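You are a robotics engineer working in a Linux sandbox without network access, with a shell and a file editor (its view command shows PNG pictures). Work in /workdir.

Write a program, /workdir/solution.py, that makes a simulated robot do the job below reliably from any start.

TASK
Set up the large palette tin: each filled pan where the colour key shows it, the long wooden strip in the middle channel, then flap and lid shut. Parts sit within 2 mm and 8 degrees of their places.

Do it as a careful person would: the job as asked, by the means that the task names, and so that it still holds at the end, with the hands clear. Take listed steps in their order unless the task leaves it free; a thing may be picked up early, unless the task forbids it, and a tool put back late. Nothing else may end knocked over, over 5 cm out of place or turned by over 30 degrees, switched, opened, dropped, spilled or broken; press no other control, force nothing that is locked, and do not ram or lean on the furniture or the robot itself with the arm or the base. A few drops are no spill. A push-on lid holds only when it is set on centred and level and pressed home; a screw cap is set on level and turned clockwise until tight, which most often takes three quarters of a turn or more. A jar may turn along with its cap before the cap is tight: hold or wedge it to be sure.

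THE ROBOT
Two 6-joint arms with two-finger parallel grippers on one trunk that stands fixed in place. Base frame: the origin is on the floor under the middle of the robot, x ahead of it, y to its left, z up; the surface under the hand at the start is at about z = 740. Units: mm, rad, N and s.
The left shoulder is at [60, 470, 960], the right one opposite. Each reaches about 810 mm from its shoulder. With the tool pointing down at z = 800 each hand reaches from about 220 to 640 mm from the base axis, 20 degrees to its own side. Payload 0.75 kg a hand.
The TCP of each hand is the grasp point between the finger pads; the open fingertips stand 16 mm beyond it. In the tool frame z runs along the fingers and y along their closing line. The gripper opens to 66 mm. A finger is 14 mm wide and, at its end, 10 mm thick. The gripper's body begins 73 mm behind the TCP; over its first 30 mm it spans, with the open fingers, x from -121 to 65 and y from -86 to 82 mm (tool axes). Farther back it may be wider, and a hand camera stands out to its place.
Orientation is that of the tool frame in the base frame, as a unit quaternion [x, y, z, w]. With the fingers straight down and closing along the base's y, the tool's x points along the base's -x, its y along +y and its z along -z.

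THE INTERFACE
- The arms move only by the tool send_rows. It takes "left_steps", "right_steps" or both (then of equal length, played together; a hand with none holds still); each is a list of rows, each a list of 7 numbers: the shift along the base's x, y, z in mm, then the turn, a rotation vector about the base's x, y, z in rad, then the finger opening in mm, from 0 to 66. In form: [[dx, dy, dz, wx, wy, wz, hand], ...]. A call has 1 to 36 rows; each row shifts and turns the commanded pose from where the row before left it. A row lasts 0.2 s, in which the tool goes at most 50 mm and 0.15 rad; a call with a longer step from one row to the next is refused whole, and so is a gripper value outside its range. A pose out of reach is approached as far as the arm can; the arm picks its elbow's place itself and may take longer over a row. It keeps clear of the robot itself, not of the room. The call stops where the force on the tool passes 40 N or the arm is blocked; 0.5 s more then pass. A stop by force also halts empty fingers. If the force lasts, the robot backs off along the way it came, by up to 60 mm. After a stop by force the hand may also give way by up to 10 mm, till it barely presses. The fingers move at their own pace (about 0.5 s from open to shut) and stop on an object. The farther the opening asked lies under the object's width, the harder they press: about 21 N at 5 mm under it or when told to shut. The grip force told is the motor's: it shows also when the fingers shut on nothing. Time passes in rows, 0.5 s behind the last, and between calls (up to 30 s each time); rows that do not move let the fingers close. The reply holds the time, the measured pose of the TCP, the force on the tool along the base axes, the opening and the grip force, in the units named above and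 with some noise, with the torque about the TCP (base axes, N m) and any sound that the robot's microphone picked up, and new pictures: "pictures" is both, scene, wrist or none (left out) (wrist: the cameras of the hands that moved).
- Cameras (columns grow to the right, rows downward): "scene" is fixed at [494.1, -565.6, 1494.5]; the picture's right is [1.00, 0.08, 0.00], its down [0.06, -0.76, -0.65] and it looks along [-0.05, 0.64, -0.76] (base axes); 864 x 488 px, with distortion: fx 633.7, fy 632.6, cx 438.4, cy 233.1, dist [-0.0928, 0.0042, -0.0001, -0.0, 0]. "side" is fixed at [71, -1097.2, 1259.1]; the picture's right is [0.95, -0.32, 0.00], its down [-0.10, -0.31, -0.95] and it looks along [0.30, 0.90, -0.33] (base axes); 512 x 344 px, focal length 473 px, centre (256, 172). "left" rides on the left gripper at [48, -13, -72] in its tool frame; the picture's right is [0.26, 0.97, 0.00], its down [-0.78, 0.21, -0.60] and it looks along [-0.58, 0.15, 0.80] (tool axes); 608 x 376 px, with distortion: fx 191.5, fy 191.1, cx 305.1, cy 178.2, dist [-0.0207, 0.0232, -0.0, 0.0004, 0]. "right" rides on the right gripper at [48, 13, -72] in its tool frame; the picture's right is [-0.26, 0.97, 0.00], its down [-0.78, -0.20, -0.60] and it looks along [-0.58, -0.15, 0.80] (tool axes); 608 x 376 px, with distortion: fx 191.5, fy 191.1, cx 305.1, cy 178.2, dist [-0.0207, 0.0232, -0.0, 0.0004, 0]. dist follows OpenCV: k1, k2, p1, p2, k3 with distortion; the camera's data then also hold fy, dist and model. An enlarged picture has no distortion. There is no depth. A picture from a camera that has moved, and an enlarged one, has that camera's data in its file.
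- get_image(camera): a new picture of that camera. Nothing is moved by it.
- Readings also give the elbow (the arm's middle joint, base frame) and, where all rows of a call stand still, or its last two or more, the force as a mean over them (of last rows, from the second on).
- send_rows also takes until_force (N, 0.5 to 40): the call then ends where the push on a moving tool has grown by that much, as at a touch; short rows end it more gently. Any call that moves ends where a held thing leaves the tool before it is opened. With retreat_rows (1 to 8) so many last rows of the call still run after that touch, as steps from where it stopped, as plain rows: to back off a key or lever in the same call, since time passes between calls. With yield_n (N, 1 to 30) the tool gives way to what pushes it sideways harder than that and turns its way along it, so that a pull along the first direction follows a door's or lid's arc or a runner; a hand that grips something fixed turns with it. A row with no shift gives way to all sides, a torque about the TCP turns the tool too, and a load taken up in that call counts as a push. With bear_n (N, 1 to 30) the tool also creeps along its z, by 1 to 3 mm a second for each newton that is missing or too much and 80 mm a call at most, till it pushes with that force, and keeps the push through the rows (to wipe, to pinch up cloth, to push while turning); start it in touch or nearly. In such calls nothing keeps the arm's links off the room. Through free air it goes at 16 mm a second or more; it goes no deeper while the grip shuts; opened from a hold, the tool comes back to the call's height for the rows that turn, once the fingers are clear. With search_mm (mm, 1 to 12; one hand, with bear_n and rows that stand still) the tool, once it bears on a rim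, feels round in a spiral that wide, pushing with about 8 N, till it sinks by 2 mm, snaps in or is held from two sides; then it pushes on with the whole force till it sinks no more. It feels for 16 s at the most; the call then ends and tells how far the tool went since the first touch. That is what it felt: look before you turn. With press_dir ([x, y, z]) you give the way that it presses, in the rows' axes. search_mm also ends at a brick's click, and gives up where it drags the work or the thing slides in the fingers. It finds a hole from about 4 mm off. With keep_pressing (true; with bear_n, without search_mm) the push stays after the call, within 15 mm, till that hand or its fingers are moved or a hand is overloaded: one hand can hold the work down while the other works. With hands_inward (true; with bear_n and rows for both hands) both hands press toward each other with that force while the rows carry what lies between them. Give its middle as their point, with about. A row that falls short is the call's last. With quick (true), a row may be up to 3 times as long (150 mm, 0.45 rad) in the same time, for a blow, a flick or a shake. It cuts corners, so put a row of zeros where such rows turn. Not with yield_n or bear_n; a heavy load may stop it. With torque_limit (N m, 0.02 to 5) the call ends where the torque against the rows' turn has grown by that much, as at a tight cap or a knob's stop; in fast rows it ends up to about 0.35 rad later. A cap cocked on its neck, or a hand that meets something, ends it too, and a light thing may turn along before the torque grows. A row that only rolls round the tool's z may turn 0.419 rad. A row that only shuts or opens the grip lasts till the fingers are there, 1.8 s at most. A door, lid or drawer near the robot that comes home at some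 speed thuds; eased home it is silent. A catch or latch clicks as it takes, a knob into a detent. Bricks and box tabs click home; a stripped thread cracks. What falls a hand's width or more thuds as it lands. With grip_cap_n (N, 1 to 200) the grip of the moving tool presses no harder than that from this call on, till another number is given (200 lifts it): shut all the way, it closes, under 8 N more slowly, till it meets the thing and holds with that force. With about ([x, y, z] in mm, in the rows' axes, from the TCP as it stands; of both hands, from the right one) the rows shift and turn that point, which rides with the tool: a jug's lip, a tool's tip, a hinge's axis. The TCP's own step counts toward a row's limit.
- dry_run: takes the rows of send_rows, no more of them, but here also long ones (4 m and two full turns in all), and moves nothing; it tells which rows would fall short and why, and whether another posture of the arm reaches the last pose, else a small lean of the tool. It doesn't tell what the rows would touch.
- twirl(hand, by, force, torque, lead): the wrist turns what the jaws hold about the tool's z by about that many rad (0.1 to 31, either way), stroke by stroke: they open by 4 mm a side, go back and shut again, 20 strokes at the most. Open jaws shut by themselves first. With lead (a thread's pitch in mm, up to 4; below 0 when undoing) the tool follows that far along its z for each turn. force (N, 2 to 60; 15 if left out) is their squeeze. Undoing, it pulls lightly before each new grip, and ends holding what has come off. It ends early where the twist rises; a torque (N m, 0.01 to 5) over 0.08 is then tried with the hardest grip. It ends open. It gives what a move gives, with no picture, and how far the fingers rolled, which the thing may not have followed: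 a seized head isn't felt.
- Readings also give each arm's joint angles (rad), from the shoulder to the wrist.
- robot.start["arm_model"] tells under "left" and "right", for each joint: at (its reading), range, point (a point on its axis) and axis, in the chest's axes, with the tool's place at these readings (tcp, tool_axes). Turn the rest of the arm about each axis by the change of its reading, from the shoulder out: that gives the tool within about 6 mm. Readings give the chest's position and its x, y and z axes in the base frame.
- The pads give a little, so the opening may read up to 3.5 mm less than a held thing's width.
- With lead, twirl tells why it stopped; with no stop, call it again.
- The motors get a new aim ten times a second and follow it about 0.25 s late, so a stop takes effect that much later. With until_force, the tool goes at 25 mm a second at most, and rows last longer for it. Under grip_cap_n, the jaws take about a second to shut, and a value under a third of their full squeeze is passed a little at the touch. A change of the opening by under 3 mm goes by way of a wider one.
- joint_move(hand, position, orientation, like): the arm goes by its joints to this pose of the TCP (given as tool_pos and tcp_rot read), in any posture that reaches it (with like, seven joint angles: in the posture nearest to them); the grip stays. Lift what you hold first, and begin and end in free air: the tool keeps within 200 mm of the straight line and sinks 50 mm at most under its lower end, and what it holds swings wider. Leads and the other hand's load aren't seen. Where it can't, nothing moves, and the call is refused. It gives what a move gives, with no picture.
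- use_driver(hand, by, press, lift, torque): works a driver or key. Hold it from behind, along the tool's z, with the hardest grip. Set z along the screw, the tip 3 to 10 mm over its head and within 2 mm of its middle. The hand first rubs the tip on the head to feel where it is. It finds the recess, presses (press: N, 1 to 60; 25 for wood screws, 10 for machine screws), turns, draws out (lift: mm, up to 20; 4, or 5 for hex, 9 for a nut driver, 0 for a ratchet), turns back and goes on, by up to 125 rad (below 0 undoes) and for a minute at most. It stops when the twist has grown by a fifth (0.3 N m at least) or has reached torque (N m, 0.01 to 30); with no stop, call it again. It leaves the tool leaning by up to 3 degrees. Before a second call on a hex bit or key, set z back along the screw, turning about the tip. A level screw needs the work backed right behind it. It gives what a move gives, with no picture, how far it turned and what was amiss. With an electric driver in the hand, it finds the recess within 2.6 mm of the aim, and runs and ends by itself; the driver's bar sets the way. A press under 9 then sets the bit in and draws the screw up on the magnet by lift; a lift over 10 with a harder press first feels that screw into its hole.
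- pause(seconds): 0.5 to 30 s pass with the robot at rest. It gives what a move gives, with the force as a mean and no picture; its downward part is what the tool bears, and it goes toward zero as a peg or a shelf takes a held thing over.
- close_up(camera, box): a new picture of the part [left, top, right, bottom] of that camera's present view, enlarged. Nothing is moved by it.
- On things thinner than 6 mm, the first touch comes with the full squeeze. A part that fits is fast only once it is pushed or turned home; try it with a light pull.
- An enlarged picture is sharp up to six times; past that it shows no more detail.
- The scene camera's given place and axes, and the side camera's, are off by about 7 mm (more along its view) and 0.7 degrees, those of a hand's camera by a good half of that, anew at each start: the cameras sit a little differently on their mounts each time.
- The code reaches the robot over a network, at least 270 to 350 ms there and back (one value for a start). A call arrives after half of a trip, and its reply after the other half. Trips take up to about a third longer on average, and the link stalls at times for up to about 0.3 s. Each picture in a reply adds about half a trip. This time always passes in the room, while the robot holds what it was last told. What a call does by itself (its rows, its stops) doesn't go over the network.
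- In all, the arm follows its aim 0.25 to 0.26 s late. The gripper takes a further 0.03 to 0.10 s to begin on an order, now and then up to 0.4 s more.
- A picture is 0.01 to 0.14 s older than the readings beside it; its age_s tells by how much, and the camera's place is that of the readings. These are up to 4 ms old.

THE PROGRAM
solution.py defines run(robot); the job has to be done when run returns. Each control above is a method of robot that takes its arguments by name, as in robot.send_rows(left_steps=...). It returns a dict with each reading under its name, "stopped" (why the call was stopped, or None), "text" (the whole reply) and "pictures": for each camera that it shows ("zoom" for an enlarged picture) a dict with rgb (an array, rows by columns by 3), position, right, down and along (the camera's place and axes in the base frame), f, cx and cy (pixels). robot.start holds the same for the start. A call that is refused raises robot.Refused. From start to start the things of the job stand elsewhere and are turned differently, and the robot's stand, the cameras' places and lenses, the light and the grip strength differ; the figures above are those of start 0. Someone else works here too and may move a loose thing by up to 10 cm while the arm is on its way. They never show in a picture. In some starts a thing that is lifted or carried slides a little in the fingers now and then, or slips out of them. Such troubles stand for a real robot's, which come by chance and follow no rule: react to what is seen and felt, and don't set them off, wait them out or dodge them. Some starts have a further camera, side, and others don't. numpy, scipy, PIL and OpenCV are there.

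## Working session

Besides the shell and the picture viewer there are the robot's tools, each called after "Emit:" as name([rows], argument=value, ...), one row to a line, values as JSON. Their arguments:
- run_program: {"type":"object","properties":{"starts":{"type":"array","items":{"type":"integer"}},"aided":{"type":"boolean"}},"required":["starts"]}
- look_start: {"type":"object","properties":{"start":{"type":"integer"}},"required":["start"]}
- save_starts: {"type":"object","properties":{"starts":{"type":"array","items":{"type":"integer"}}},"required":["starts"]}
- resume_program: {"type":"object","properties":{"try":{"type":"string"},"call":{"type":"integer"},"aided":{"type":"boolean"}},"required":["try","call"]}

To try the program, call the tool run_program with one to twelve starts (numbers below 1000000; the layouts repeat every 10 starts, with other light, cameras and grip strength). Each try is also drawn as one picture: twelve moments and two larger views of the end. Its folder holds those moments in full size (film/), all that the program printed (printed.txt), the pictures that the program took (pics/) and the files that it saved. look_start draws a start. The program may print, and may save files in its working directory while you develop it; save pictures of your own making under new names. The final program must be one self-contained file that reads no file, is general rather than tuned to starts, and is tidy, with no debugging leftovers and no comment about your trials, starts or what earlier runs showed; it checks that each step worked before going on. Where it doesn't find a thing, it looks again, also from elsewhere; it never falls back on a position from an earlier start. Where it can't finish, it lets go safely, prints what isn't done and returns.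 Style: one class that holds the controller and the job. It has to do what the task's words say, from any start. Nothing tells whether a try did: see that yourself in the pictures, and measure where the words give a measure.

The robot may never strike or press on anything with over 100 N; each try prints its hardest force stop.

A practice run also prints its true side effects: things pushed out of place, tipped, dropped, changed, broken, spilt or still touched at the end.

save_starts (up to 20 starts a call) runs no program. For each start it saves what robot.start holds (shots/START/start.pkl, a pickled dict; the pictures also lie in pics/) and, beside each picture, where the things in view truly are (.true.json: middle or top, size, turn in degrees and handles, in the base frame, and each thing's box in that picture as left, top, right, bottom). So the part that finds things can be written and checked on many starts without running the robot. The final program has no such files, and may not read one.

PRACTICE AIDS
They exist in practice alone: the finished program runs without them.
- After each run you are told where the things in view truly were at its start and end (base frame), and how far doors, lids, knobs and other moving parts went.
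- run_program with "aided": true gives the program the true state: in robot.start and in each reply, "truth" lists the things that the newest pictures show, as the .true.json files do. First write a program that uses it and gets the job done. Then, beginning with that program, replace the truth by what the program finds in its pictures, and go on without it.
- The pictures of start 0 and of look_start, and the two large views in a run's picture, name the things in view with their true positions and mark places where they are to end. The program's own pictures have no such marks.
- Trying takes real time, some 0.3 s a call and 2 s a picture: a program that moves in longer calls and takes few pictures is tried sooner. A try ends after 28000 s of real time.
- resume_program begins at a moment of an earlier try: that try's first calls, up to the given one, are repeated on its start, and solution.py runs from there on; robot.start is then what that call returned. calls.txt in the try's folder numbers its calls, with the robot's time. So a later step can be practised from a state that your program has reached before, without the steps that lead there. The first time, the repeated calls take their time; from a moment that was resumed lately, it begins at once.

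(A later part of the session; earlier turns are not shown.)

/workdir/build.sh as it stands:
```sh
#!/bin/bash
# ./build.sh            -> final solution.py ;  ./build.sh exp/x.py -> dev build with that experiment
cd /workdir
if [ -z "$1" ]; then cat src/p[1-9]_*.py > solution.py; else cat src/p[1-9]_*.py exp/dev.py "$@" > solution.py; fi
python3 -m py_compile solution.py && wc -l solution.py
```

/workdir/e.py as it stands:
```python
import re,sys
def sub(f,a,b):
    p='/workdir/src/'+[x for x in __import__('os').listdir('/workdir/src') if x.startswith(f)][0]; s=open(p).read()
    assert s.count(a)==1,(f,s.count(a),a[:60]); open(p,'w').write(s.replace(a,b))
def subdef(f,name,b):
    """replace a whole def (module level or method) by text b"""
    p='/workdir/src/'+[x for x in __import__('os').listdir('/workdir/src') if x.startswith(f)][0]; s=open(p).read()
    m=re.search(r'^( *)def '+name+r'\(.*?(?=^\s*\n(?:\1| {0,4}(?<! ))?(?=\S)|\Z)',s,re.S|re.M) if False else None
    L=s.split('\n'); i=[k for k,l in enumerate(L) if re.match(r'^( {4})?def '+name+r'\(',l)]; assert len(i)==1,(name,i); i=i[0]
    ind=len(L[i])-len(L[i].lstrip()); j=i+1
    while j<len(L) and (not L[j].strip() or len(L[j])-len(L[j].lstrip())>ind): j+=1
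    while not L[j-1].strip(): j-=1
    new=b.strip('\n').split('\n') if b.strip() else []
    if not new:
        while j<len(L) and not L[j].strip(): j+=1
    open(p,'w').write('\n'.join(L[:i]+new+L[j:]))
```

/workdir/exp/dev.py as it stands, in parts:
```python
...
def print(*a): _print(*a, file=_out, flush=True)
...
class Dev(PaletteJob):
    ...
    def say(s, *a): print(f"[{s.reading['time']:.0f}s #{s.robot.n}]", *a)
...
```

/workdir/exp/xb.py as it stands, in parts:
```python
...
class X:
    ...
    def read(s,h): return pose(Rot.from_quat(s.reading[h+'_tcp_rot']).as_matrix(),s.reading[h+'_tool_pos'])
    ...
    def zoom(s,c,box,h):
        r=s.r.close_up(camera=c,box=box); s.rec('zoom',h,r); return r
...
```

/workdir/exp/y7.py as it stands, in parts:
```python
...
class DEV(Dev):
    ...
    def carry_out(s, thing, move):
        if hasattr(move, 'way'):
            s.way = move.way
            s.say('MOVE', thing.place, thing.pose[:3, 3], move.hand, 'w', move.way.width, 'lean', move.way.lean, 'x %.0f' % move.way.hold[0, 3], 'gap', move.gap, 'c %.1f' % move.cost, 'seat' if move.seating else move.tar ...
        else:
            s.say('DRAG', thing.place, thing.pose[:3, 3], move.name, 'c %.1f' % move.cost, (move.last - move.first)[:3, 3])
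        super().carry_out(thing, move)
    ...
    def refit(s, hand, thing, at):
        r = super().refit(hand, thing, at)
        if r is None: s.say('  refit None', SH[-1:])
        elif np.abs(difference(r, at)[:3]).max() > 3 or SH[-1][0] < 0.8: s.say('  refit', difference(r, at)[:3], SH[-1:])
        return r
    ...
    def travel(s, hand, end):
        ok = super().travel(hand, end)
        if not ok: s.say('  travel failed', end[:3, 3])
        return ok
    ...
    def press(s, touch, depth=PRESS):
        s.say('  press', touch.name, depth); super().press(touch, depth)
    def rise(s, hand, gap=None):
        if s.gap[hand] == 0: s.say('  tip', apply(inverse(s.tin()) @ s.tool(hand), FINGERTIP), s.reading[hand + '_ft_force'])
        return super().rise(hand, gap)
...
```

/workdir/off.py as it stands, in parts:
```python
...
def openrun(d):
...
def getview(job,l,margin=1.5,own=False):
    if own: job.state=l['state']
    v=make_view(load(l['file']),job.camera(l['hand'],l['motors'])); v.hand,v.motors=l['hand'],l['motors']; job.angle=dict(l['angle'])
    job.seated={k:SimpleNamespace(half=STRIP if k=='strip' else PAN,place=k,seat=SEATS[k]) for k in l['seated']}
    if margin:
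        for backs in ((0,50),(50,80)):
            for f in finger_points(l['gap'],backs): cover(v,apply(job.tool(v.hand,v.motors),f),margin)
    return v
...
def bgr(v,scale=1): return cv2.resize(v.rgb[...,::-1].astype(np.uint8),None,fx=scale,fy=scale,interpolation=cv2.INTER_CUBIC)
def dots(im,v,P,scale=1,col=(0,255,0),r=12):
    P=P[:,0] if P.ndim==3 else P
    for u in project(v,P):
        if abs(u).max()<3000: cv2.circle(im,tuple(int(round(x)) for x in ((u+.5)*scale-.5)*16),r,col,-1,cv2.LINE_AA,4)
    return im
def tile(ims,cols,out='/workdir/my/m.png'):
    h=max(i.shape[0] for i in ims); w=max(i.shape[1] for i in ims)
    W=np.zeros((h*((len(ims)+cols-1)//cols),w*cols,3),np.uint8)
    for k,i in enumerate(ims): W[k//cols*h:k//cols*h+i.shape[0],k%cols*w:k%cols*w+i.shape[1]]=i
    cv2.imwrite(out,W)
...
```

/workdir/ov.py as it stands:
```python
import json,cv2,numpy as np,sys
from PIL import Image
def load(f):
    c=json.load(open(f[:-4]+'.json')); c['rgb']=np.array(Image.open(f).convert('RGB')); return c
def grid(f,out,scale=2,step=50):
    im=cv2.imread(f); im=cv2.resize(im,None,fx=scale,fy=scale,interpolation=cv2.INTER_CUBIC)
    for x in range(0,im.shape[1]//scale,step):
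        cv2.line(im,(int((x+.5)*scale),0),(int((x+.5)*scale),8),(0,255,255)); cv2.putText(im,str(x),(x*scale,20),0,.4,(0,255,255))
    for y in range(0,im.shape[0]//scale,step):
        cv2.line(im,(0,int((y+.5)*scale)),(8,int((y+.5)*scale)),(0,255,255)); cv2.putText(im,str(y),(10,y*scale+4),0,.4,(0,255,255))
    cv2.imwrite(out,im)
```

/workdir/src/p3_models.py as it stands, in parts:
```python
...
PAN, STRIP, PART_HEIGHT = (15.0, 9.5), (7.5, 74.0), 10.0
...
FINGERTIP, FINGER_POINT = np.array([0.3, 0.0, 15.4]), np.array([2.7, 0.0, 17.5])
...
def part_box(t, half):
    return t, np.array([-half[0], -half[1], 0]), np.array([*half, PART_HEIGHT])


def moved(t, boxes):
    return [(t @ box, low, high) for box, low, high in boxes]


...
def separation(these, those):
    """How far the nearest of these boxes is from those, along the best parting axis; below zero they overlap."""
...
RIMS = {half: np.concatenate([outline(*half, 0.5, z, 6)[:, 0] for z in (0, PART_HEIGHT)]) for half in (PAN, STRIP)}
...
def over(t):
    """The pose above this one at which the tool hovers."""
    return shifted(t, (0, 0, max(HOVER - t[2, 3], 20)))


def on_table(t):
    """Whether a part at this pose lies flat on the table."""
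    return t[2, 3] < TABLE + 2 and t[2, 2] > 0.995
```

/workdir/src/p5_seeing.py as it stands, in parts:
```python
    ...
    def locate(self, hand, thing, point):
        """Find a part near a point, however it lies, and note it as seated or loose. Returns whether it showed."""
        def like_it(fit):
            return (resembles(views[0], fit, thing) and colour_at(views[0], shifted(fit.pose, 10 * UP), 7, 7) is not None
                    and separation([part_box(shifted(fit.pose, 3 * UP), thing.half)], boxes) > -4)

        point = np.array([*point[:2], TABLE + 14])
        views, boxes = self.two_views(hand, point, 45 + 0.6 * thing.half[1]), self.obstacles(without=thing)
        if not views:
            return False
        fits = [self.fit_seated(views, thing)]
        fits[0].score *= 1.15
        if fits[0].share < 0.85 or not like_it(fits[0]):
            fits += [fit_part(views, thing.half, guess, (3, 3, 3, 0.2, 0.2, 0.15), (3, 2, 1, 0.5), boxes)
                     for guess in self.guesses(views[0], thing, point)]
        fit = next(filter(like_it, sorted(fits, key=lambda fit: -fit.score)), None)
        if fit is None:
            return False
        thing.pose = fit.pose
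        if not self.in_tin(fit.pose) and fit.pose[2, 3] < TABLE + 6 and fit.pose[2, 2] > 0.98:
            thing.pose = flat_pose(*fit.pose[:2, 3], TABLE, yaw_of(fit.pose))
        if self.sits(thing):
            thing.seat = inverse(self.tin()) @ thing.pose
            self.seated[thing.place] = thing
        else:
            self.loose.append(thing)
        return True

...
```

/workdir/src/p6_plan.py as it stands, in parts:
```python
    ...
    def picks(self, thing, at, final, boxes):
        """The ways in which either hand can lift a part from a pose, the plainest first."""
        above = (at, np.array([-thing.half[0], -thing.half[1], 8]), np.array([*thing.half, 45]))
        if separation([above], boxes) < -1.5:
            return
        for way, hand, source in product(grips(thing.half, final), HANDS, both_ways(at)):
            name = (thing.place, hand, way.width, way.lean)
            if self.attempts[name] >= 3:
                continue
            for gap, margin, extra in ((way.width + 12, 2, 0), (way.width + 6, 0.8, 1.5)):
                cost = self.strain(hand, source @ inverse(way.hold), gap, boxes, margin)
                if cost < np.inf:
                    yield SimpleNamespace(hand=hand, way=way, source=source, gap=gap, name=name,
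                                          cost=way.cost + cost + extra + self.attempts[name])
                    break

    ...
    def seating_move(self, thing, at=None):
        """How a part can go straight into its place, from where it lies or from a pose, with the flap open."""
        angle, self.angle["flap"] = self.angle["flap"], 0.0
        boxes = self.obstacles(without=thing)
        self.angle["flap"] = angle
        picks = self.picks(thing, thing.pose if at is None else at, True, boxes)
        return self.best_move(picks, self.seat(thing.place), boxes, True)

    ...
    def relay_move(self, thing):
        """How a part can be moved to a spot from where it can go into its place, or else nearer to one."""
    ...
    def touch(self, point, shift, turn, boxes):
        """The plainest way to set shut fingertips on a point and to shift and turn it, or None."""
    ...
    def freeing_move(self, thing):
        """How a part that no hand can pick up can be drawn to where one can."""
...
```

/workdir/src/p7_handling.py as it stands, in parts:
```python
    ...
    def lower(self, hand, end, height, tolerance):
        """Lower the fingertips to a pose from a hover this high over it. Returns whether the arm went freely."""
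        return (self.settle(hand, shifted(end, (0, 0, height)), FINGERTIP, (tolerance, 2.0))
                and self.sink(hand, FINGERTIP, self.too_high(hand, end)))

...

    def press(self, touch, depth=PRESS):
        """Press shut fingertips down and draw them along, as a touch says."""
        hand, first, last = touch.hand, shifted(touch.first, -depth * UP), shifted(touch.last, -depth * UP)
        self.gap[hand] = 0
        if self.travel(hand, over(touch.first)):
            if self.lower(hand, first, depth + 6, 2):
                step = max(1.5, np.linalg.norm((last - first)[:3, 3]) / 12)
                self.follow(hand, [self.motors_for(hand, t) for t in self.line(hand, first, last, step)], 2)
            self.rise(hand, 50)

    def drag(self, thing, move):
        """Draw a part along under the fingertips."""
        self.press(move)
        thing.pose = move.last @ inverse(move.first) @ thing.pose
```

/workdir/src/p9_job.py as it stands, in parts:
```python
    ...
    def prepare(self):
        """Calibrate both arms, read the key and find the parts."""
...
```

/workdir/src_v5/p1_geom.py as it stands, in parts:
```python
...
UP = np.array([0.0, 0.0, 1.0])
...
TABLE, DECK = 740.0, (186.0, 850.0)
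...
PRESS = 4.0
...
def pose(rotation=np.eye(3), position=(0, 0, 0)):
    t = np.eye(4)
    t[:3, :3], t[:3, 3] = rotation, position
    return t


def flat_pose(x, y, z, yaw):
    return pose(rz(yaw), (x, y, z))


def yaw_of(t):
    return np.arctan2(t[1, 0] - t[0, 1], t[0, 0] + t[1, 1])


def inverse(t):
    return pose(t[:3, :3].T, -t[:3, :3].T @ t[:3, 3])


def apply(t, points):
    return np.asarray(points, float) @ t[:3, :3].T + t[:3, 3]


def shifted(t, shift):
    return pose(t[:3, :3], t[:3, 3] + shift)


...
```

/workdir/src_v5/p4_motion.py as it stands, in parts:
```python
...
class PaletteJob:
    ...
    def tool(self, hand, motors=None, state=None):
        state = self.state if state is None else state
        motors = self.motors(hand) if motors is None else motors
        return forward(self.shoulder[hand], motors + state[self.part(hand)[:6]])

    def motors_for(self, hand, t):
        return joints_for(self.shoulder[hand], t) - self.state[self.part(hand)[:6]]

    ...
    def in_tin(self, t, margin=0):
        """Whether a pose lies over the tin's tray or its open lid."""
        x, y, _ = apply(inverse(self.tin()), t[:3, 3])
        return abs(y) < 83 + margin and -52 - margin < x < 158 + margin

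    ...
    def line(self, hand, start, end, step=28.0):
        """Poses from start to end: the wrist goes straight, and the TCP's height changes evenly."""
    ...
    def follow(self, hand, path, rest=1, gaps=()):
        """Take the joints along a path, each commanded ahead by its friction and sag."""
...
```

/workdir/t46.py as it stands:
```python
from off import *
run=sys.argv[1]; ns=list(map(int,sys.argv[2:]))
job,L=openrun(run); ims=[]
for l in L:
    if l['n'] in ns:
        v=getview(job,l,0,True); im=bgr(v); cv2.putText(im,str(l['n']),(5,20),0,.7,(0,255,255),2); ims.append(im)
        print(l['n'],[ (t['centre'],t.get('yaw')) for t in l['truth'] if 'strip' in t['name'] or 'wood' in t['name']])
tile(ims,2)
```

```bash
cd /workdir && tail -12 runs/028_start44/dev.txt | cut -c1-200; python3 - <<'E'
from off import *
F=sorted(glob.glob('runs/028_start44/pics/*zoom.png'))[-20:]
ims=[cv2.resize(cv2.imread(f),(400,250)) for f in F]
ims=[ims[i] for i in (0,2,8,10,12,14,1,3,9,11,13,15)]
tile([ims[i] for i in (0,1,2,6,7,8,3,4,5,9,10,11)],3)
E
```

```text
[127s #53] refit [ 1.8 -3.2 -0.5]
[127s #55] hover tip [608.6  -5.9 772.3] aim [599.7   6.2 779.7] [-5.7, -5.4, 2.9] [([602.0, -16.0, 745.0], -67.0)]
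[132s #58] settled tip [608.7  -4.1 760.7] aim [596.8   4.5 760.5] [1.9, 0.7, 2.1] [([602.0, -16.0, 745.0], -67.0)]
[134s #61] sunk tip [606.2  -3.2 754.8] aim [596.7   4.6 758. ] [-4.8, -2.9, 3.7] [([602.0, -16.0, 745.0], -67.0)]
[138s #64] sunk tip [606.   -3.  753.8] aim [596.7   4.7 755.5] [-10.0, -7.2, 5.9] [([602.0, -16.0, 745.0], -67.0)]
[140s #67] sunk tip [607.7  -2.9 754.1] aim [596.6   4.8 753. ] [-4.4, -4.4, 4.9] [([602.0, -16.0, 745.0], -67.0)]
[144s #70] sunk tip [608.3  -2.5 753.8] aim [596.5   4.9 750.5] [-2.4, -1.1, 5.0] [([603.0, -16.0, 745.0], -67.0)]
[147s #73] drag tip [613.4 -11.  753.7] aim [607.   -6.4 764.5] [11.5, 8.6, -2.5] [([603.0, -16.0, 745.0], -67.0)]
[150s #76] drag tip [615.4 -17.9 753.9] aim [610.5 -16.  763.8] [9.9, 10.6, -2.5] [([602.0, -17.0, 746.0], -67.0)]
[153s #79] drag tip [623.  -35.1 751.6] aim [614.8 -26.2 763.4] [5.8, 3.9, -3.1] [([602.0, -17.0, 745.0], -67.0)]
[156s #82] drag tip [623.  -43.2 745.3] aim [618.6 -34.9 763.6] [9.9, 8.1, -4.8] [([602.0, -17.0, 745.0], -67.0)]
[156s #82]   tip [197.4   4.5   5.3] [9.9, 8.1, -4.8]
```

View /workdir/my/m.png

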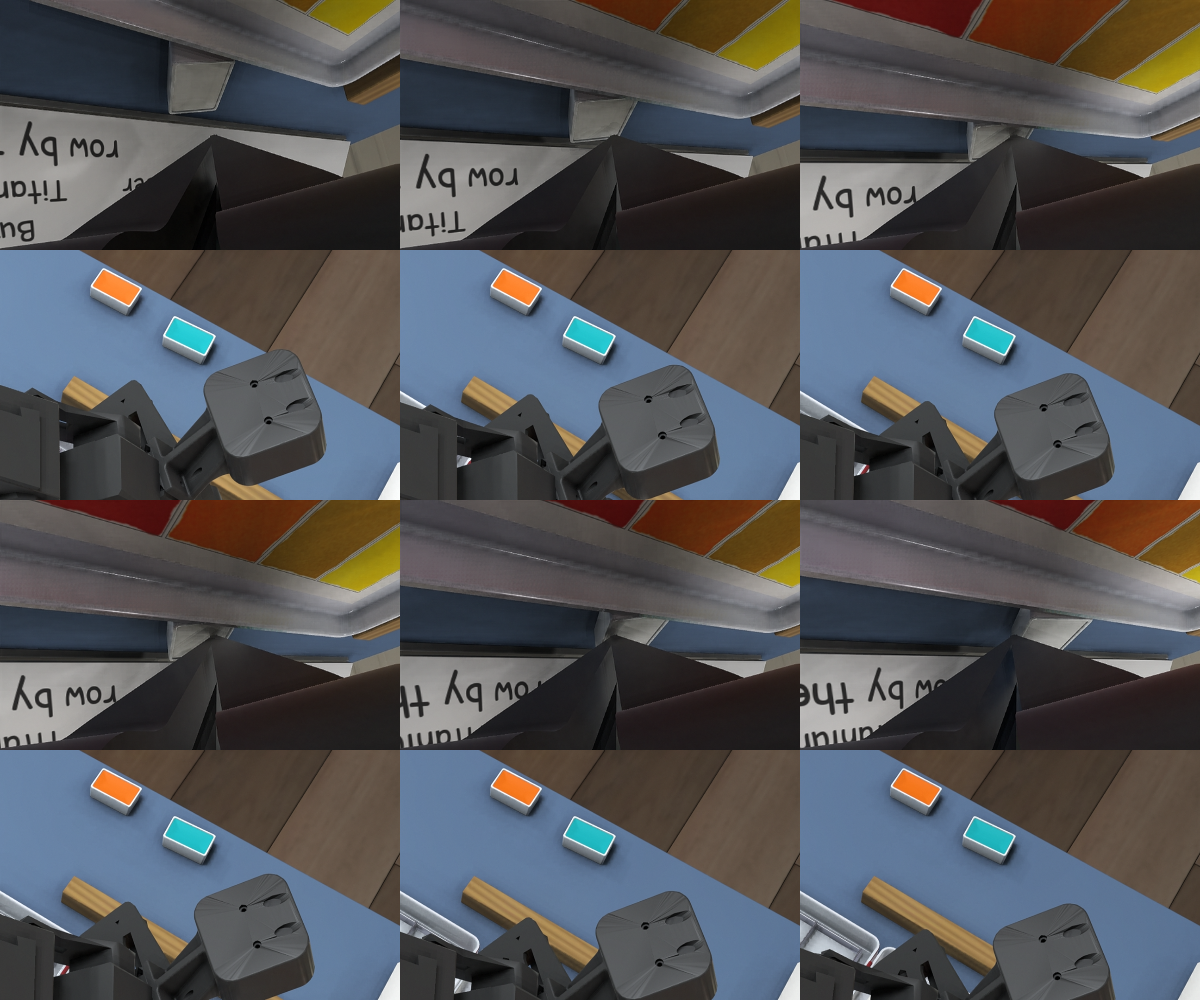

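```bash
cd /workdir && sed -n '/\[6[12].s/,/\[700s/p;/\[8[3-9].s/,/\[960s/p' runs/027_start43/dev.txt | cut -c1-160 | head -50; python3 - <<'E'
import pickle
L=pickle.load(open('runs/027_start43/log.pkl','rb'))['log']
for l in L:
    if 280<l['n']<292 or 364<l['n']<384: print(l['n'],l['hand'],[ (t['centre'],t.get('yaw')) for t in l['truth'] if 'pan' in t['name'] and abs(t['centre'][0]-370)<40 and abs(t['centre'][1]-5)<40])
E
python3 t46.py 027_start43 285 287 290 368 370 373 >/dev/null
```

```text
[875s #370]   locate 13 True [374.    5.3 745.1] [(0.76, 248)]
[875s #370] MOVE 13 [374.    5.3 745.1] right w 30.0 lean -20 x -3 gap 42.0 c 2.6 seat
[889s #373]   refit [ 2.   2.4 -1.1] (0.72, 101)
[899s #377]   pick failed 23.3
[899s #377]   PUT ASIDE False
[912s #383]   locate 13 True [369.3   7.2 740. ] [(1.0, 328)]
[912s #383] MOVE 13 [369.3   7.2 740. ] right w 19.0 lean -7 x -1 gap 31.0 c 1.8 seat
[959s #400]   release [-0.3  0.5 11.6] [ 0.6 -0.1 -0.2]
[971s #406]   locate 13 True SEATED [(0.99, 324)]
[982s #410]   reach_down failed 7.6
[989s #413]   see_leaf flap 0 (0.96, 271)
[989s #414]    shot [(None, [451.0, -108.0, 748.0], -89.0)]
[1013s #422] LEAF left c 0.2 {'side': 1, 'radius': 70, 'flip': 1, 'roll': 1, 'axis': [0.0, -0.69, -0.72], 'cost': 0.0, 'name': ('flap', True, 1, 70)} [1.8 0.2 0
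[1018s #423]    after 55.9 0.0
[1018s #424]    shot [(None, [452.0, -111.0, 748.0], -87.0)]
[1031s #428]   NEW STAND [ 448.7 -111.     4.1] [ 1.3 -4. ]
[1031s #428]   see_leaf flap 85 (0.97, 285)
[1031s #429]    shot [(None, [452.0, -111.0, 748.0], -87.0)]
[1031s #429]   find_tin left
[1085s #452] SURVEY 2 [3, 'strip'] foot 682.0 dt [4, False]
[1085s #452] MOVE 3 [ 349.5 -190.6  740. ] right w 19.0 lean 0 x 0 gap 31.0 c 1.1 [310.   8.]
[1110s #460]   hold [-0.   0.2 -0.8] [ 0.4 -0.3 -0. ]
[1130s #469]   locate 3 True [310.7   8.1 740. ] [(0.95, 313)]
[1142s #472] LEAF right c 0.1 {'side': -1, 'radius': 70, 'flip': 1, 'roll': 1, 'axis': [0.0, 0.55, -0.84], 'cost': 0.0, 'name': ('flap', np.False_, -1, 70)} [ 0
[1147s #473]    after 59.8 0.0
[1147s #474]    shot [(None, [452.0, -111.0, 748.0], -87.0)]
[1159s #478]   see_leaf flap 0 (0.97, 276)
[1159s #479]    shot [(None, [452.0, -111.0, 748.0], -87.0)]
[1159s #479] MOVE 3 [310.7   8.1 740. ] right w 19.0 lean -7 x -1 gap 31.0 c 1.2 seat
[1181s #489]   hold [ 0.6  0.5 -0.4] [ 2.  -7.2  1.1]
[1193s #495]   hold [-0.1 -0.6 -0.6] [-3.   6.2 -0.9]
[1196s #496]   release [-0.5 -1.   9.1] [-3.1  6.4 -1.1]
[1208s #502]   locate 3 True SEATED [(0.88, 287)]
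[1208s #502] MOVE strip [545.9   8.2 740. ] left w 15.0 lean -20 x 46 gap 27.0 c 3.4 [358.  24.]
[1222s #505]   refit [5.7 0.6 0.1] (0.77, 125)
[1222s #505]   pick failed 27.1
[1232s #509]   locate strip True [550.3   8.4 740. ] [(0.88, 374)]
[1232s #509] MOVE strip [550.3   8.4 740. ] left w 15.0 lean 38 x -11 gap 27.0 c 12.7 [358.   8.]
[1256s #518]   hold [ 0.2  1.1 -0.3] [ 0.3 -0.2 -0.7]
[1276s #527]   locate strip True [355.2   7.1 740. ] [(0.8, 338)]
[1276s #527] MOVE strip [355.2   7.1 740. ] right w 15.0 lean 0 x 30 gap 27.0 c 1.1 seat
[1290s #530]   refit [ 1.9 -0.5  0.1] (0.72, 125)
[1307s #538]   hold [ 0.2 -0.6 -0.2] [ 0.2 -3.4  0.5]
[1326s #547]   hold [-0.2  0.9  0.2] [-0.9  0.2 -0.3]
[1330s #548]   release [-0.   1.  11.5] [-1.2  0.  -0.4]
[1341s #554]   locate strip True [-0.1  2.   2.5] [ 1.8 -1.7  0.3] [(0.87, 337)]
[1341s #554] DRAG strip [ 449.1 -107.6  744.8] ('right', 0, 0) c 0.0 [ 0.3 -8.3  0. ]
[1341s #554]   press ('right', 0, 0) 4.0
[1358s #559]   tip [-1.4 -5.2 13.5] [8.0, 9.6, -3.4]
[1368s #564]   locate strip True SEATED [(0.99, 365)]
285 left [([378.0, 7.0, 745.0], 91.0)]
287 left [([378.0, 7.0, 745.0], 91.0)]
290 right [([378.0, 7.0, 745.0], 91.0)]
368 left [([379.0, 6.0, 745.0], -89.0)]
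370 left [([379.0, 6.0, 745.0], -89.0)]
373 right [([379.0, 6.0, 745.0], -89.0)]
381 right [([374.0, 7.0, 745.0], -90.0)]
383 right [([374.0, 7.0, 745.0], -90.0)]
```

View /workdir/my/m.png

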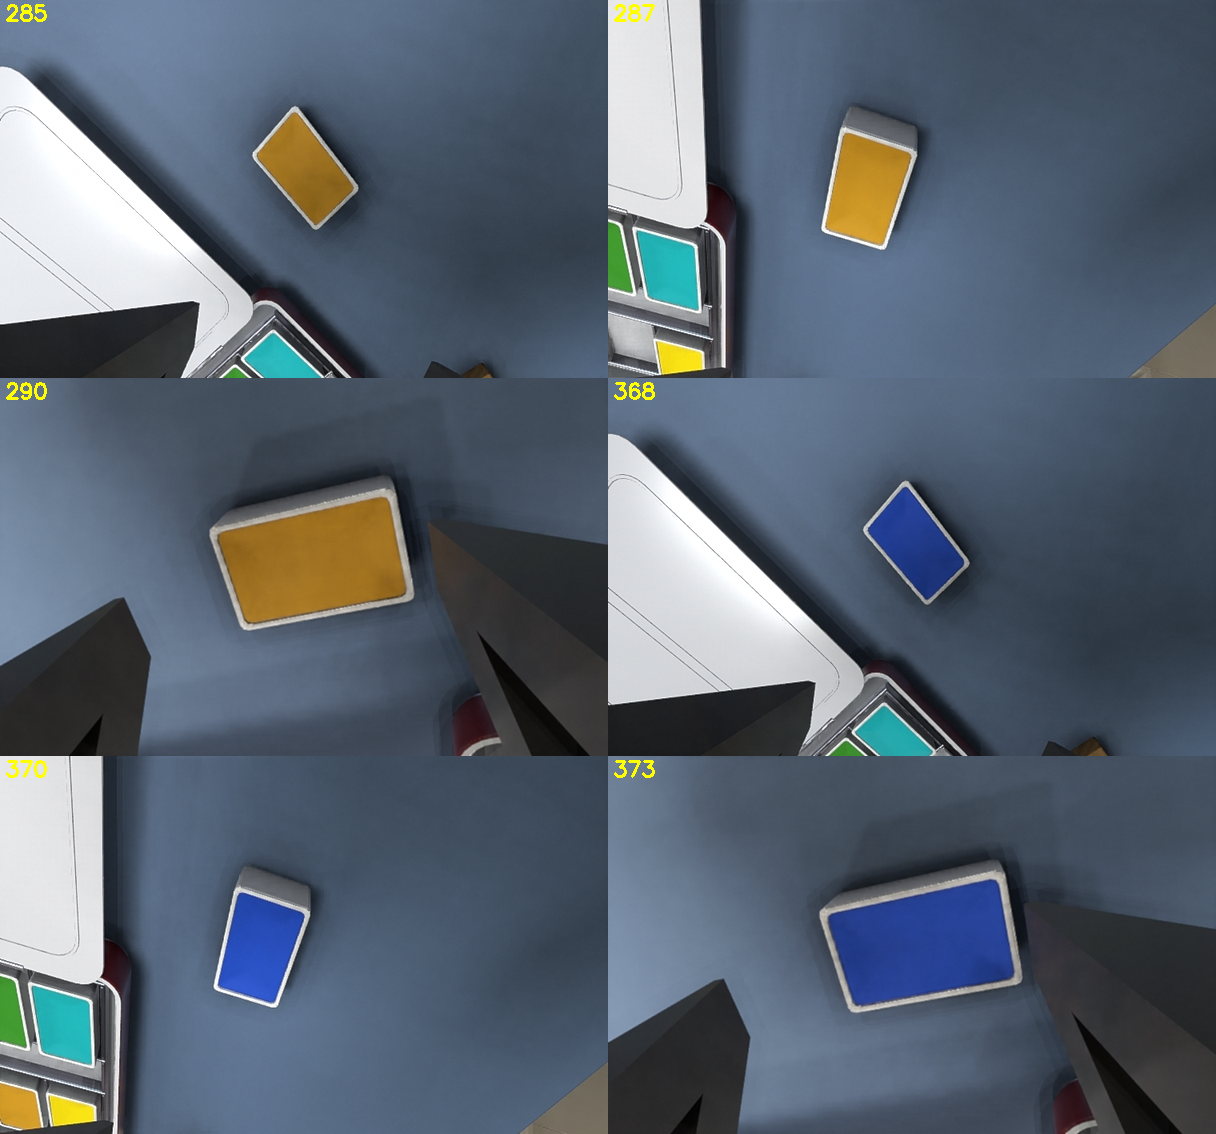

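```bash
cd /workdir && cp -r src src_v6 && python3 - <<'E'
exec(open('/workdir/e.py').read())
sub('p5','''        thing.pose = fit.pose
        if not self.in_tin(fit.pose) and fit.pose[2, 3] < TABLE + 6 and fit.pose[2, 2] > 0.98:
            thing.pose = flat_pose(*fit.pose[:2, 3], TABLE, yaw_of(fit.pose))
''','''        thing.pose, flat = fit.pose, flat_pose(*fit.pose[:2, 3], TABLE, yaw_of(fit.pose))
        alone = separation([(flat, *part_box(flat, thing.half)[1:2], np.array([*thing.half, 30]))], boxes) > 2
        if not self.in_tin(flat) and (alone or (fit.pose[2, 3] < TABLE + 6 and fit.pose[2, 2] > 0.98)):
            thing.pose = flat
''')
sub('p5','''        alone = separation([(flat, *part_box(flat, thing.half)[1:2], np.array([*thing.half, 30]))], boxes) > 2
''','''        alone = separation([room_over(flat, thing.half, 0)], boxes) > 2
''')
sub('p3','''def moved(t, boxes):''','''def room_over(t, half, z):
    """The box over a part from this height up."""
    return t, np.array([-half[0], -half[1], z]), np.array([*half, 45])


def moved(t, boxes):''')
sub('p6','''        above = (at, np.array([-thing.half[0], -thing.half[1], 8]), np.array([*thing.half, 45]))
        if separation([above], boxes) < -1.5:''','''        if separation([room_over(at, thing.half, 8)], boxes) < -1.5:''')
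subdef('p7','press','''    def press(self, touch, depth=PRESS):
        """Press shut fingertips down and draw them along, as a touch says. A stretched arm is sent deeper."""
        hand = touch.hand
        depth *= max(1.0, np.hypot(*(touch.first[:3, 3] - self.shoulder[hand])[:2]) / 500) ** 2
        first, last = shifted(touch.first, -depth * UP), shifted(touch.last, -depth * UP)
        self.gap[hand] = 0
        if self.travel(hand, over(touch.first)):
            if self.lower(hand, first, depth + 6, 2):
                step = max(1.5, np.linalg.norm((last - first)[:3, 3]) / 12)
                self.follow(hand, [self.motors_for(hand, t) for t in self.line(hand, first, last, step)], 2)
            self.rise(hand, 50)
''')
subdef('p7','drag','''    def drag(self, thing, move):
        """Draw a part along under the fingertips."""
        if on_table(thing.pose):
            self.gap[move.hand] = 0
            seen = self.refit(move.hand, thing, thing.pose) if self.travel(move.hand, over(move.first)) else None
            if seen is None:
                return
            shift, thing.pose = (seen - thing.pose)[:3, 3], seen
            move.first, move.last = shifted(move.first, shift), shifted(move.last, shift)
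        self.press(move)
        thing.pose = move.last @ inverse(move.first) @ thing.pose
''')
E
cat > exp/z2.py <<'E'


class DEV(DEV):
    def experiment(s):
        s.prepare()
        thing = min(s.loose, key=lambda t: np.hypot(*(t.pose[:2, 3] - (605, -10))))
        for k in range(4):
            if thing.place in s.seated: break
            move = s.seating_move(thing) or s.relay_move(thing) or s.freeing_move(thing)
            s.carry_out(thing, move)
            s.say([(t['centre'], t.get('yaw')) for t in s.robot.now or [] if 'pan' in t['name'] and t['centre'][0] > 540])
            if getattr(move, 'way', None): break
E
./build.sh exp/y7.py exp/z2.py
```

```text
2251 solution.py
```

Emit:
run_program(starts=[44,54,42], aided=true)

```text
start 44: the program ran to its end; ended at 305 s after 120 calls; force stops 0; side effects: none; picture: runs/029_start44/film.png
truly, at the start (base frame, mm): large palette tin middle [420.0, -55.0, 748.0], turned -90.0 degrees; filled pan middle [270.0, 103.0, 745.0], turned 103.0 degrees; filled pan middle [385.0, -179.0, 745.0], turned -88.0 degrees; filled pan middle [430.0, 148.0, 745.0], turned 91.0 degrees; filled pan middle [269.0, -198.0, 745.0], turned -144.0 degrees; filled pan middle [514.0, -182.0, 745.0], turned -64.0 degrees; filled pan middle [447.0, -216.0, 745.0], turned 159.0 degrees; filled pan middle [488.0, 142.0, 745.0], turned 94.0 degrees; filled pan middle [587.0, -153.0, 745.0], turned -54.0 degrees; filled pan middle [573.0, -238.0, 745.0], turned -27.0 degrees; filled pan middle [333.0, -135.0, 745.0], turned 144.0 degrees; filled pan middle [306.0, -246.0, 745.0], turned 72.0 degrees; filled pan middle [243.0, -279.0, 745.0], turned 98.0 degrees; filled pan middle [602.0, -16.0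, 745.0], turned -67.0 degrees; long wooden strip middle [516.0, 63.0, 745.0], turned 0.0 degrees; large tin flap middle [323.0, -55.0, 757.0], turned to 180.0 degrees (shut 0.0, open 180.0)
truly, at the end (base frame, mm): large palette tin middle [420.0, -55.0, 748.0], turned -90.0 degrees; filled pan middle [270.0, 103.0, 745.0], turned 103.0 degrees; filled pan middle [385.0, -179.0, 745.0], turned -88.0 degrees; filled pan middle [430.0, 148.0, 745.0], turned 91.0 degrees; filled pan middle [269.0, -198.0, 745.0], turned -144.0 degrees; filled pan middle [514.0, -182.0, 745.0], turned -64.0 degrees; filled pan middle [447.0, -216.0, 745.0], turned 159.0 degrees; filled pan middle [287.0, -37.0, 745.0], turned -121.0 degrees; filled pan middle [488.0, 142.0, 745.0], turned 94.0 degrees; filled pan middle [587.0, -153.0, 745.0], turned -54.0 degrees; filled pan middle [573.0, -238.0, 745.0], turned -27.0 degrees; filled pan middle [333.0, -135.0, 745.0], turned 144.0 degrees; filled pan middle [306.0, -246.0, 745.0], turned 72.0 degrees; filled pan middle [243.0, -279.0, 745.0], turned 98.0 degrees; filled pan middle [319.0, 65.0, 745.0], turned 0.0 degrees; long wooden strip middle [516.0, 63.0, 745.0], turned 0.0 degrees
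truly, parts that move: large tin flap turns from 0 (shut) to 180 (open) degrees: 180 at the start, 180 to 180 on the way, 180 at the end; large tin lid turns from 0 (shut) to 180 (open) degrees: 180 at the start, 180 to 180 on the way, 180 at the end

start 54: the program ran to its end; ended at 274 s after 110 calls; force stops 0; side effects: none; picture: runs/029_start54/film.png
truly, at the start (base frame, mm): large palette tin middle [420.0, -55.0, 748.0], turned -90.0 degrees; filled pan middle [270.0, 103.0, 745.0], turned 103.0 degrees; filled pan middle [385.0, -179.0, 745.0], turned -88.0 degrees; filled pan middle [430.0, 148.0, 745.0], turned 91.0 degrees; filled pan middle [269.0, -198.0, 745.0], turned -144.0 degrees; filled pan middle [514.0, -182.0, 745.0], turned -64.0 degrees; filled pan middle [447.0, -216.0, 745.0], turned 159.0 degrees; filled pan middle [287.0, -37.0, 745.0], turned -121.0 degrees; filled pan middle [488.0, 142.0, 745.0], turned 94.0 degrees; filled pan middle [587.0, -153.0, 745.0], turned -54.0 degrees; filled pan middle [573.0, -238.0, 745.0], turned -27.0 degrees; filled pan middle [333.0, -135.0, 745.0], turned 144.0 degrees; filled pan middle [306.0, -246.0, 745.0], turned 72.0 degrees; filled pan middle [243.0, -279.0, 745.0], turned 98.0 degrees; filled pan middle [602.0, -16.0, 745.0], turned -67.0 degrees; long wooden strip middle [516.0, 63.0, 745.0], turned 0.0 degrees
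truly, at the end (base frame, mm): large palette tin middle [417.0, -54.0, 748.0], turned -89.0 degrees; filled pan middle [270.0, 103.0, 745.0], turned 103.0 degrees; filled pan middle [385.0, -179.0, 745.0], turned -88.0 degrees; filled pan middle [430.0, 148.0, 745.0], turned 91.0 degrees; filled pan middle [269.0, -198.0, 745.0], turned -144.0 degrees; filled pan middle [514.0, -182.0, 745.0], turned -64.0 degrees; filled pan middle [447.0, -216.0, 745.0], turned 159.0 degrees; filled pan middle [287.0, -37.0, 745.0], turned -121.0 degrees; filled pan middle [488.0, 142.0, 745.0], turned 94.0 degrees; filled pan middle [587.0, -153.0, 745.0], turned -54.0 degrees; filled pan middle [573.0, -238.0, 745.0], turned -27.0 degrees; filled pan middle [333.0, -135.0, 745.0], turned 144.0 degrees; filled pan middle [306.0, -246.0, 745.0], turned 72.0 degrees; filled pan middle [243.0, -279.0, 745.0], turned 98.0 degrees; filled pan middle [618.0, -88.0, 745.0], turned -65.0 degrees; long wooden strip middle [516.0, 63.0, 745.0], turned 0.0 degrees

start 42: the program ran to its end; ended at 205 s after 80 calls; force stops 0; side effects: none; picture: runs/029_start42/film.png
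truly, at the start (base frame, mm): large palette tin middle [424.0, -168.0, 748.0], turned -89.0 degrees; filled pan middle [344.0, -22.0, 745.0], turned 112.0 degrees; filled pan middle [370.0, -296.0, 745.0], turned -70.0 degrees; filled pan middle [277.0, 28.0, 745.0], turned 69.0 degrees; filled pan middle [303.0, -272.0, 745.0], turned -88.0 degrees; filled pan middle [459.0, -327.0, 745.0], turned -68.0 degrees; filled pan middle [570.0, -327.0, 745.0], turned 132.0 degrees; filled pan middle [247.0, -24.0, 745.0], turned -73.0 degrees; filled pan middle [391.0, 34.0, 745.0], turned 9.0 degrees; filled pan middle [591.0, -279.0, 745.0], turned 180.0 degrees; filled pan middle [310.0, -323.0, 745.0], turned -91.0 degrees; filled pan middle [259.0, -226.0, 745.0], turned 137.0 degrees; filled pan middle [475.0, 42.0, 745.0], turned -135.0 degrees; filled pan middle [540.0, -274.0, 745.0], turned 102.0 degrees; filled pan middle [586.0, 7.0, 745.0], turned 8.0 degrees; long wooden strip middle [495.0, -44.0, 745.0], turned 5.0 degrees
truly, at the end (base frame, mm): large palette tin middle [424.0, -168.0, 748.0], turned -89.0 degrees; filled pan middle [344.0, -22.0, 745.0], turned 112.0 degrees; filled pan middle [370.0, -296.0, 745.0], turned -70.0 degrees; filled pan middle [277.0, 28.0, 745.0], turned 69.0 degrees; filled pan middle [303.0, -272.0, 745.0], turned -88.0 degrees; filled pan middle [459.0, -327.0, 745.0], turned -68.0 degrees; filled pan middle [570.0, -327.0, 745.0], turned 132.0 degrees; filled pan middle [247.0, -24.0, 745.0], turned -73.0 degrees; filled pan middle [391.0, 34.0, 745.0], turned 9.0 degrees; filled pan middle [591.0, -279.0, 745.0], turned 180.0 degrees; filled pan middle [310.0, -323.0, 745.0], turned -91.0 degrees; filled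 pan middle [259.0, -226.0, 745.0], turned 137.0 degrees; filled pan middle [475.0, 42.0, 745.0], turned -135.0 degrees; filled pan middle [540.0, -274.0, 745.0], turned 102.0 degrees; filled pan middle [347.0, 26.0, 745.0], turned 92.0 degrees; long wooden strip middle [495.0, -44.0, 745.0], turned 5.0 degrees
```

```bash
cd /workdir && for k in 44 54 42; do sed -n '/SURVEY/,$p' runs/029_start$k/dev.txt | grep -v "press (" | cut -c1-190; echo; done
```

```text
[119s #50] SURVEY 13 [8, 11, 10, 7, 9, 12, 2, 0, 1, 'strip', 4, 5, 6] foot 642.0 dt [9, 12, 14, 9, 11, 11, 6, 3, 4, False, 4, 4, 4]
[119s #50] DRAG 6 [606.3  -6.8 740. ] ('right', 2, 0.8) c 6.1 [ 17.2 -41.6   0. ]
[132s #53]   refit [ 1.7 -3.1 -0.3] [(0.88, 144)]
[146s #58]   tip [202.2  -0.    4.8] [10.9, 8.9, -5.4]
[155s #63]   locate 6 True [605.7 -14.4 740. ] [(0.77, 252)]
[155s #63] [([587.0, -153.0, 745.0], -54.0), ([573.0, -238.0, 745.0], -27.0), ([601.0, -19.0, 745.0], -67.0)]
[155s #63] DRAG 6 [605.7 -14.4 740. ] ('right', 2, 0.8) c 6.2 [  0. -90.   0.]
[174s #69]   tip [182.7 -49.6   5.7] [7.1, 4.0, -6.5]
[184s #74]   locate 6 True [603.7 -44.4 740. ] [(0.59, 145)]
[184s #74] [([587.0, -153.0, 745.0], -54.0), ([573.0, -238.0, 745.0], -27.0), ([597.0, -50.0, 745.0], -62.0)]
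[184s #74] DRAG 6 [603.7 -44.4 740. ] ('right', 2, 0.7) c 5.2 [ 17.2 -41.6   0. ]
[204s #80]   tip [198.2 -28.4  14.7] [9.6, 7.5, -1.2]
[213s #85]   locate 6 True [623.1 -80.  740. ] [(0.57, 186)]
[213s #85] [([587.0, -153.0, 745.0], -54.0), ([573.0, -238.0, 745.0], -27.0), ([617.0, -87.0, 745.0], -64.0)]
[213s #85] MOVE 6 [623.1 -80.  740. ] right w 19.0 lean 32 x 5 gap 31.0 c 4.2 [326.  72.]
[240s #93]   hold [ 0.7  0.  -0.9] [-0.6 -0.2  0. ]
[257s #101]   locate 6 True [326.7  69.6 740. ] [(0.67, 220)]
[257s #101]   find_tin right
[304s #120] SURVEY 13 [6, 9, 8, 0, 12, 11, 4, 'strip', 10, 2, 7, 1, 5] foot 642.0 dt [7, 11, 10, 3, 12, 11, 5, False, 14, 7, 8, 4, 3]
[304s #120] [([587.0, -153.0, 745.0], -54.0), ([573.0, -238.0, 745.0], -27.0)]

[118s #50] SURVEY 13 [12, 8, 10, 11, 0, 7, 2, 1, 4, 'strip', 9, 5, 6] foot 642.0 dt [6, 4, 6, 6, 1, 6, 4, 3, 2, False, 5, 1, 3]
[118s #50] DRAG 6 [605.5  -6.3 740. ] ('right', 2, 0.8) c 6.1 [ 17.2 -41.6   0. ]
[130s #53]   refit [ 1.3 -3.   0.4] [(0.83, 135)]
[141s #57]   tip [198.3   5.1   5. ] [7.5, 7.0, -3.9]
[150s #62]   locate 6 True [606.4 -10.6 740. ] [(0.79, 259)]
[150s #62] [([587.0, -153.0, 745.0], -54.0), ([573.0, -238.0, 745.0], -27.0), ([602.0, -17.0, 745.0], -69.0)]
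[150s #62] DRAG 6 [606.4 -10.6 740. ] ('right', 2, 0.8) c 6.3 [  0. -90.   0.]
[173s #69]   tip [182.  -45.8   5.7] [7.5, 5.8, -5.9]
[183s #74]   locate 6 True [603.  -42.8 740. ] [(0.73, 195)]
[183s #74] [([587.0, -153.0, 745.0], -54.0), ([573.0, -238.0, 745.0], -27.0), ([597.0, -50.0, 745.0], -63.0)]
[183s #74] DRAG 6 [603.  -42.8 740. ] ('right', 2, 0.7) c 5.2 [ 17.2 -41.6   0. ]
[203s #80]   tip [198.5 -27.5  14.8] [10.6, 9.3, -1.4]
[212s #85]   locate 6 True [621.1 -81.3 740. ] [(0.6, 196)]
[212s #85] [([587.0, -153.0, 745.0], -54.0), ([573.0, -238.0, 745.0], -27.0), ([618.0, -88.0, 745.0], -65.0)]
[212s #85] MOVE 6 [621.1 -81.3 740. ] right w 19.0 lean 26 x -1 gap 25.0 c 6.6 seat
[219s #87]   pick failed 24.9
[225s #91]   locate 6 True [622.1 -81.6 740. ] [(0.71, 233)]
[225s #91]   find_tin right
[233s #93]   NEW STAND [421.7 -48.1   1.2] [-3.9  0.6]
[273s #110] SURVEY 13 [9, 12, 8, 10, 2, 0, 1, 11, 7, 4, 'strip', 6, 5] foot 646.0 dt [7, 6, 3, 6, 4, 1, 4, 6, 5, 2, False, 4, 1]
[273s #110] [([587.0, -153.0, 745.0], -54.0), ([573.0, -238.0, 745.0], -27.0), ([618.0, -88.0, 745.0], -65.0)]

[118s #50] SURVEY 15 [2, 8, 1, 12, 7, 'strip', 0, 5, 9, 6, 11, 10, 13, 3, 4] foot 614.0 dt [5, 15, 4, 5, 6, False, 6, 6, 2, 5, 6, 6, 12, 3, 6]
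[118s #50] DRAG 6 [579.1   4.8 740. ] ('left', 15, 0.7) c 5.5 [-46.  46.   0.]
[126s #52]   refit [ 3.5  0.2 -0.3] [(0.86, 141)]
[140s #57]   tip [130.  213.   14.7] [5.2, -7.0, -3.6]
[149s #62]   locate 6 True [546.   41.3 740. ] [(0.73, 239)]
[149s #62] [([570.0, -327.0, 745.0], 132.0), ([591.0, -279.0, 745.0], 180.0), ([550.0, 44.0, 745.0], 9.0)]
[149s #62] MOVE 6 [546.   41.3 740. ] left w 19.0 lean 26 x 4 gap 31.0 c 3.5 [342.  24.]
[204s #80]   locate 6 True [340.2  24.3 740. ] [(0.62, 205)]
[204s #80] [([570.0, -327.0, 745.0], 132.0), ([591.0, -279.0, 745.0], 180.0)]
```

```bash
cd /workdir && python3 - <<'E'
from off import *
job,L=openrun('028_start44'); ims=[]
for l in L[-10:]:
    if l['n'] in (57,63,69,72,75,78):
        v=getview(job,l,0,True); im=cv2.convertScaleAbs(bgr(v),alpha=1.7); cv2.putText(im,str(l['n']),(5,20),0,.7,(0,255,255),2)
        t=flat_pose(608.1,-10,740,np.radians(23)); dots(im,v,apply(t,RIMS[PAN][len(RIMS[PAN])//2:]),r=25)
        T=job.tool(v.hand,v.motors); dots(im,v,apply(T,[FINGERTIP+(7,y,0) for y in np.arange(-10,11,2.5)]),col=(0,0,255),r=25)
        ims.append(im)
tile(ims,2)
E
```

```text
(no output)
```

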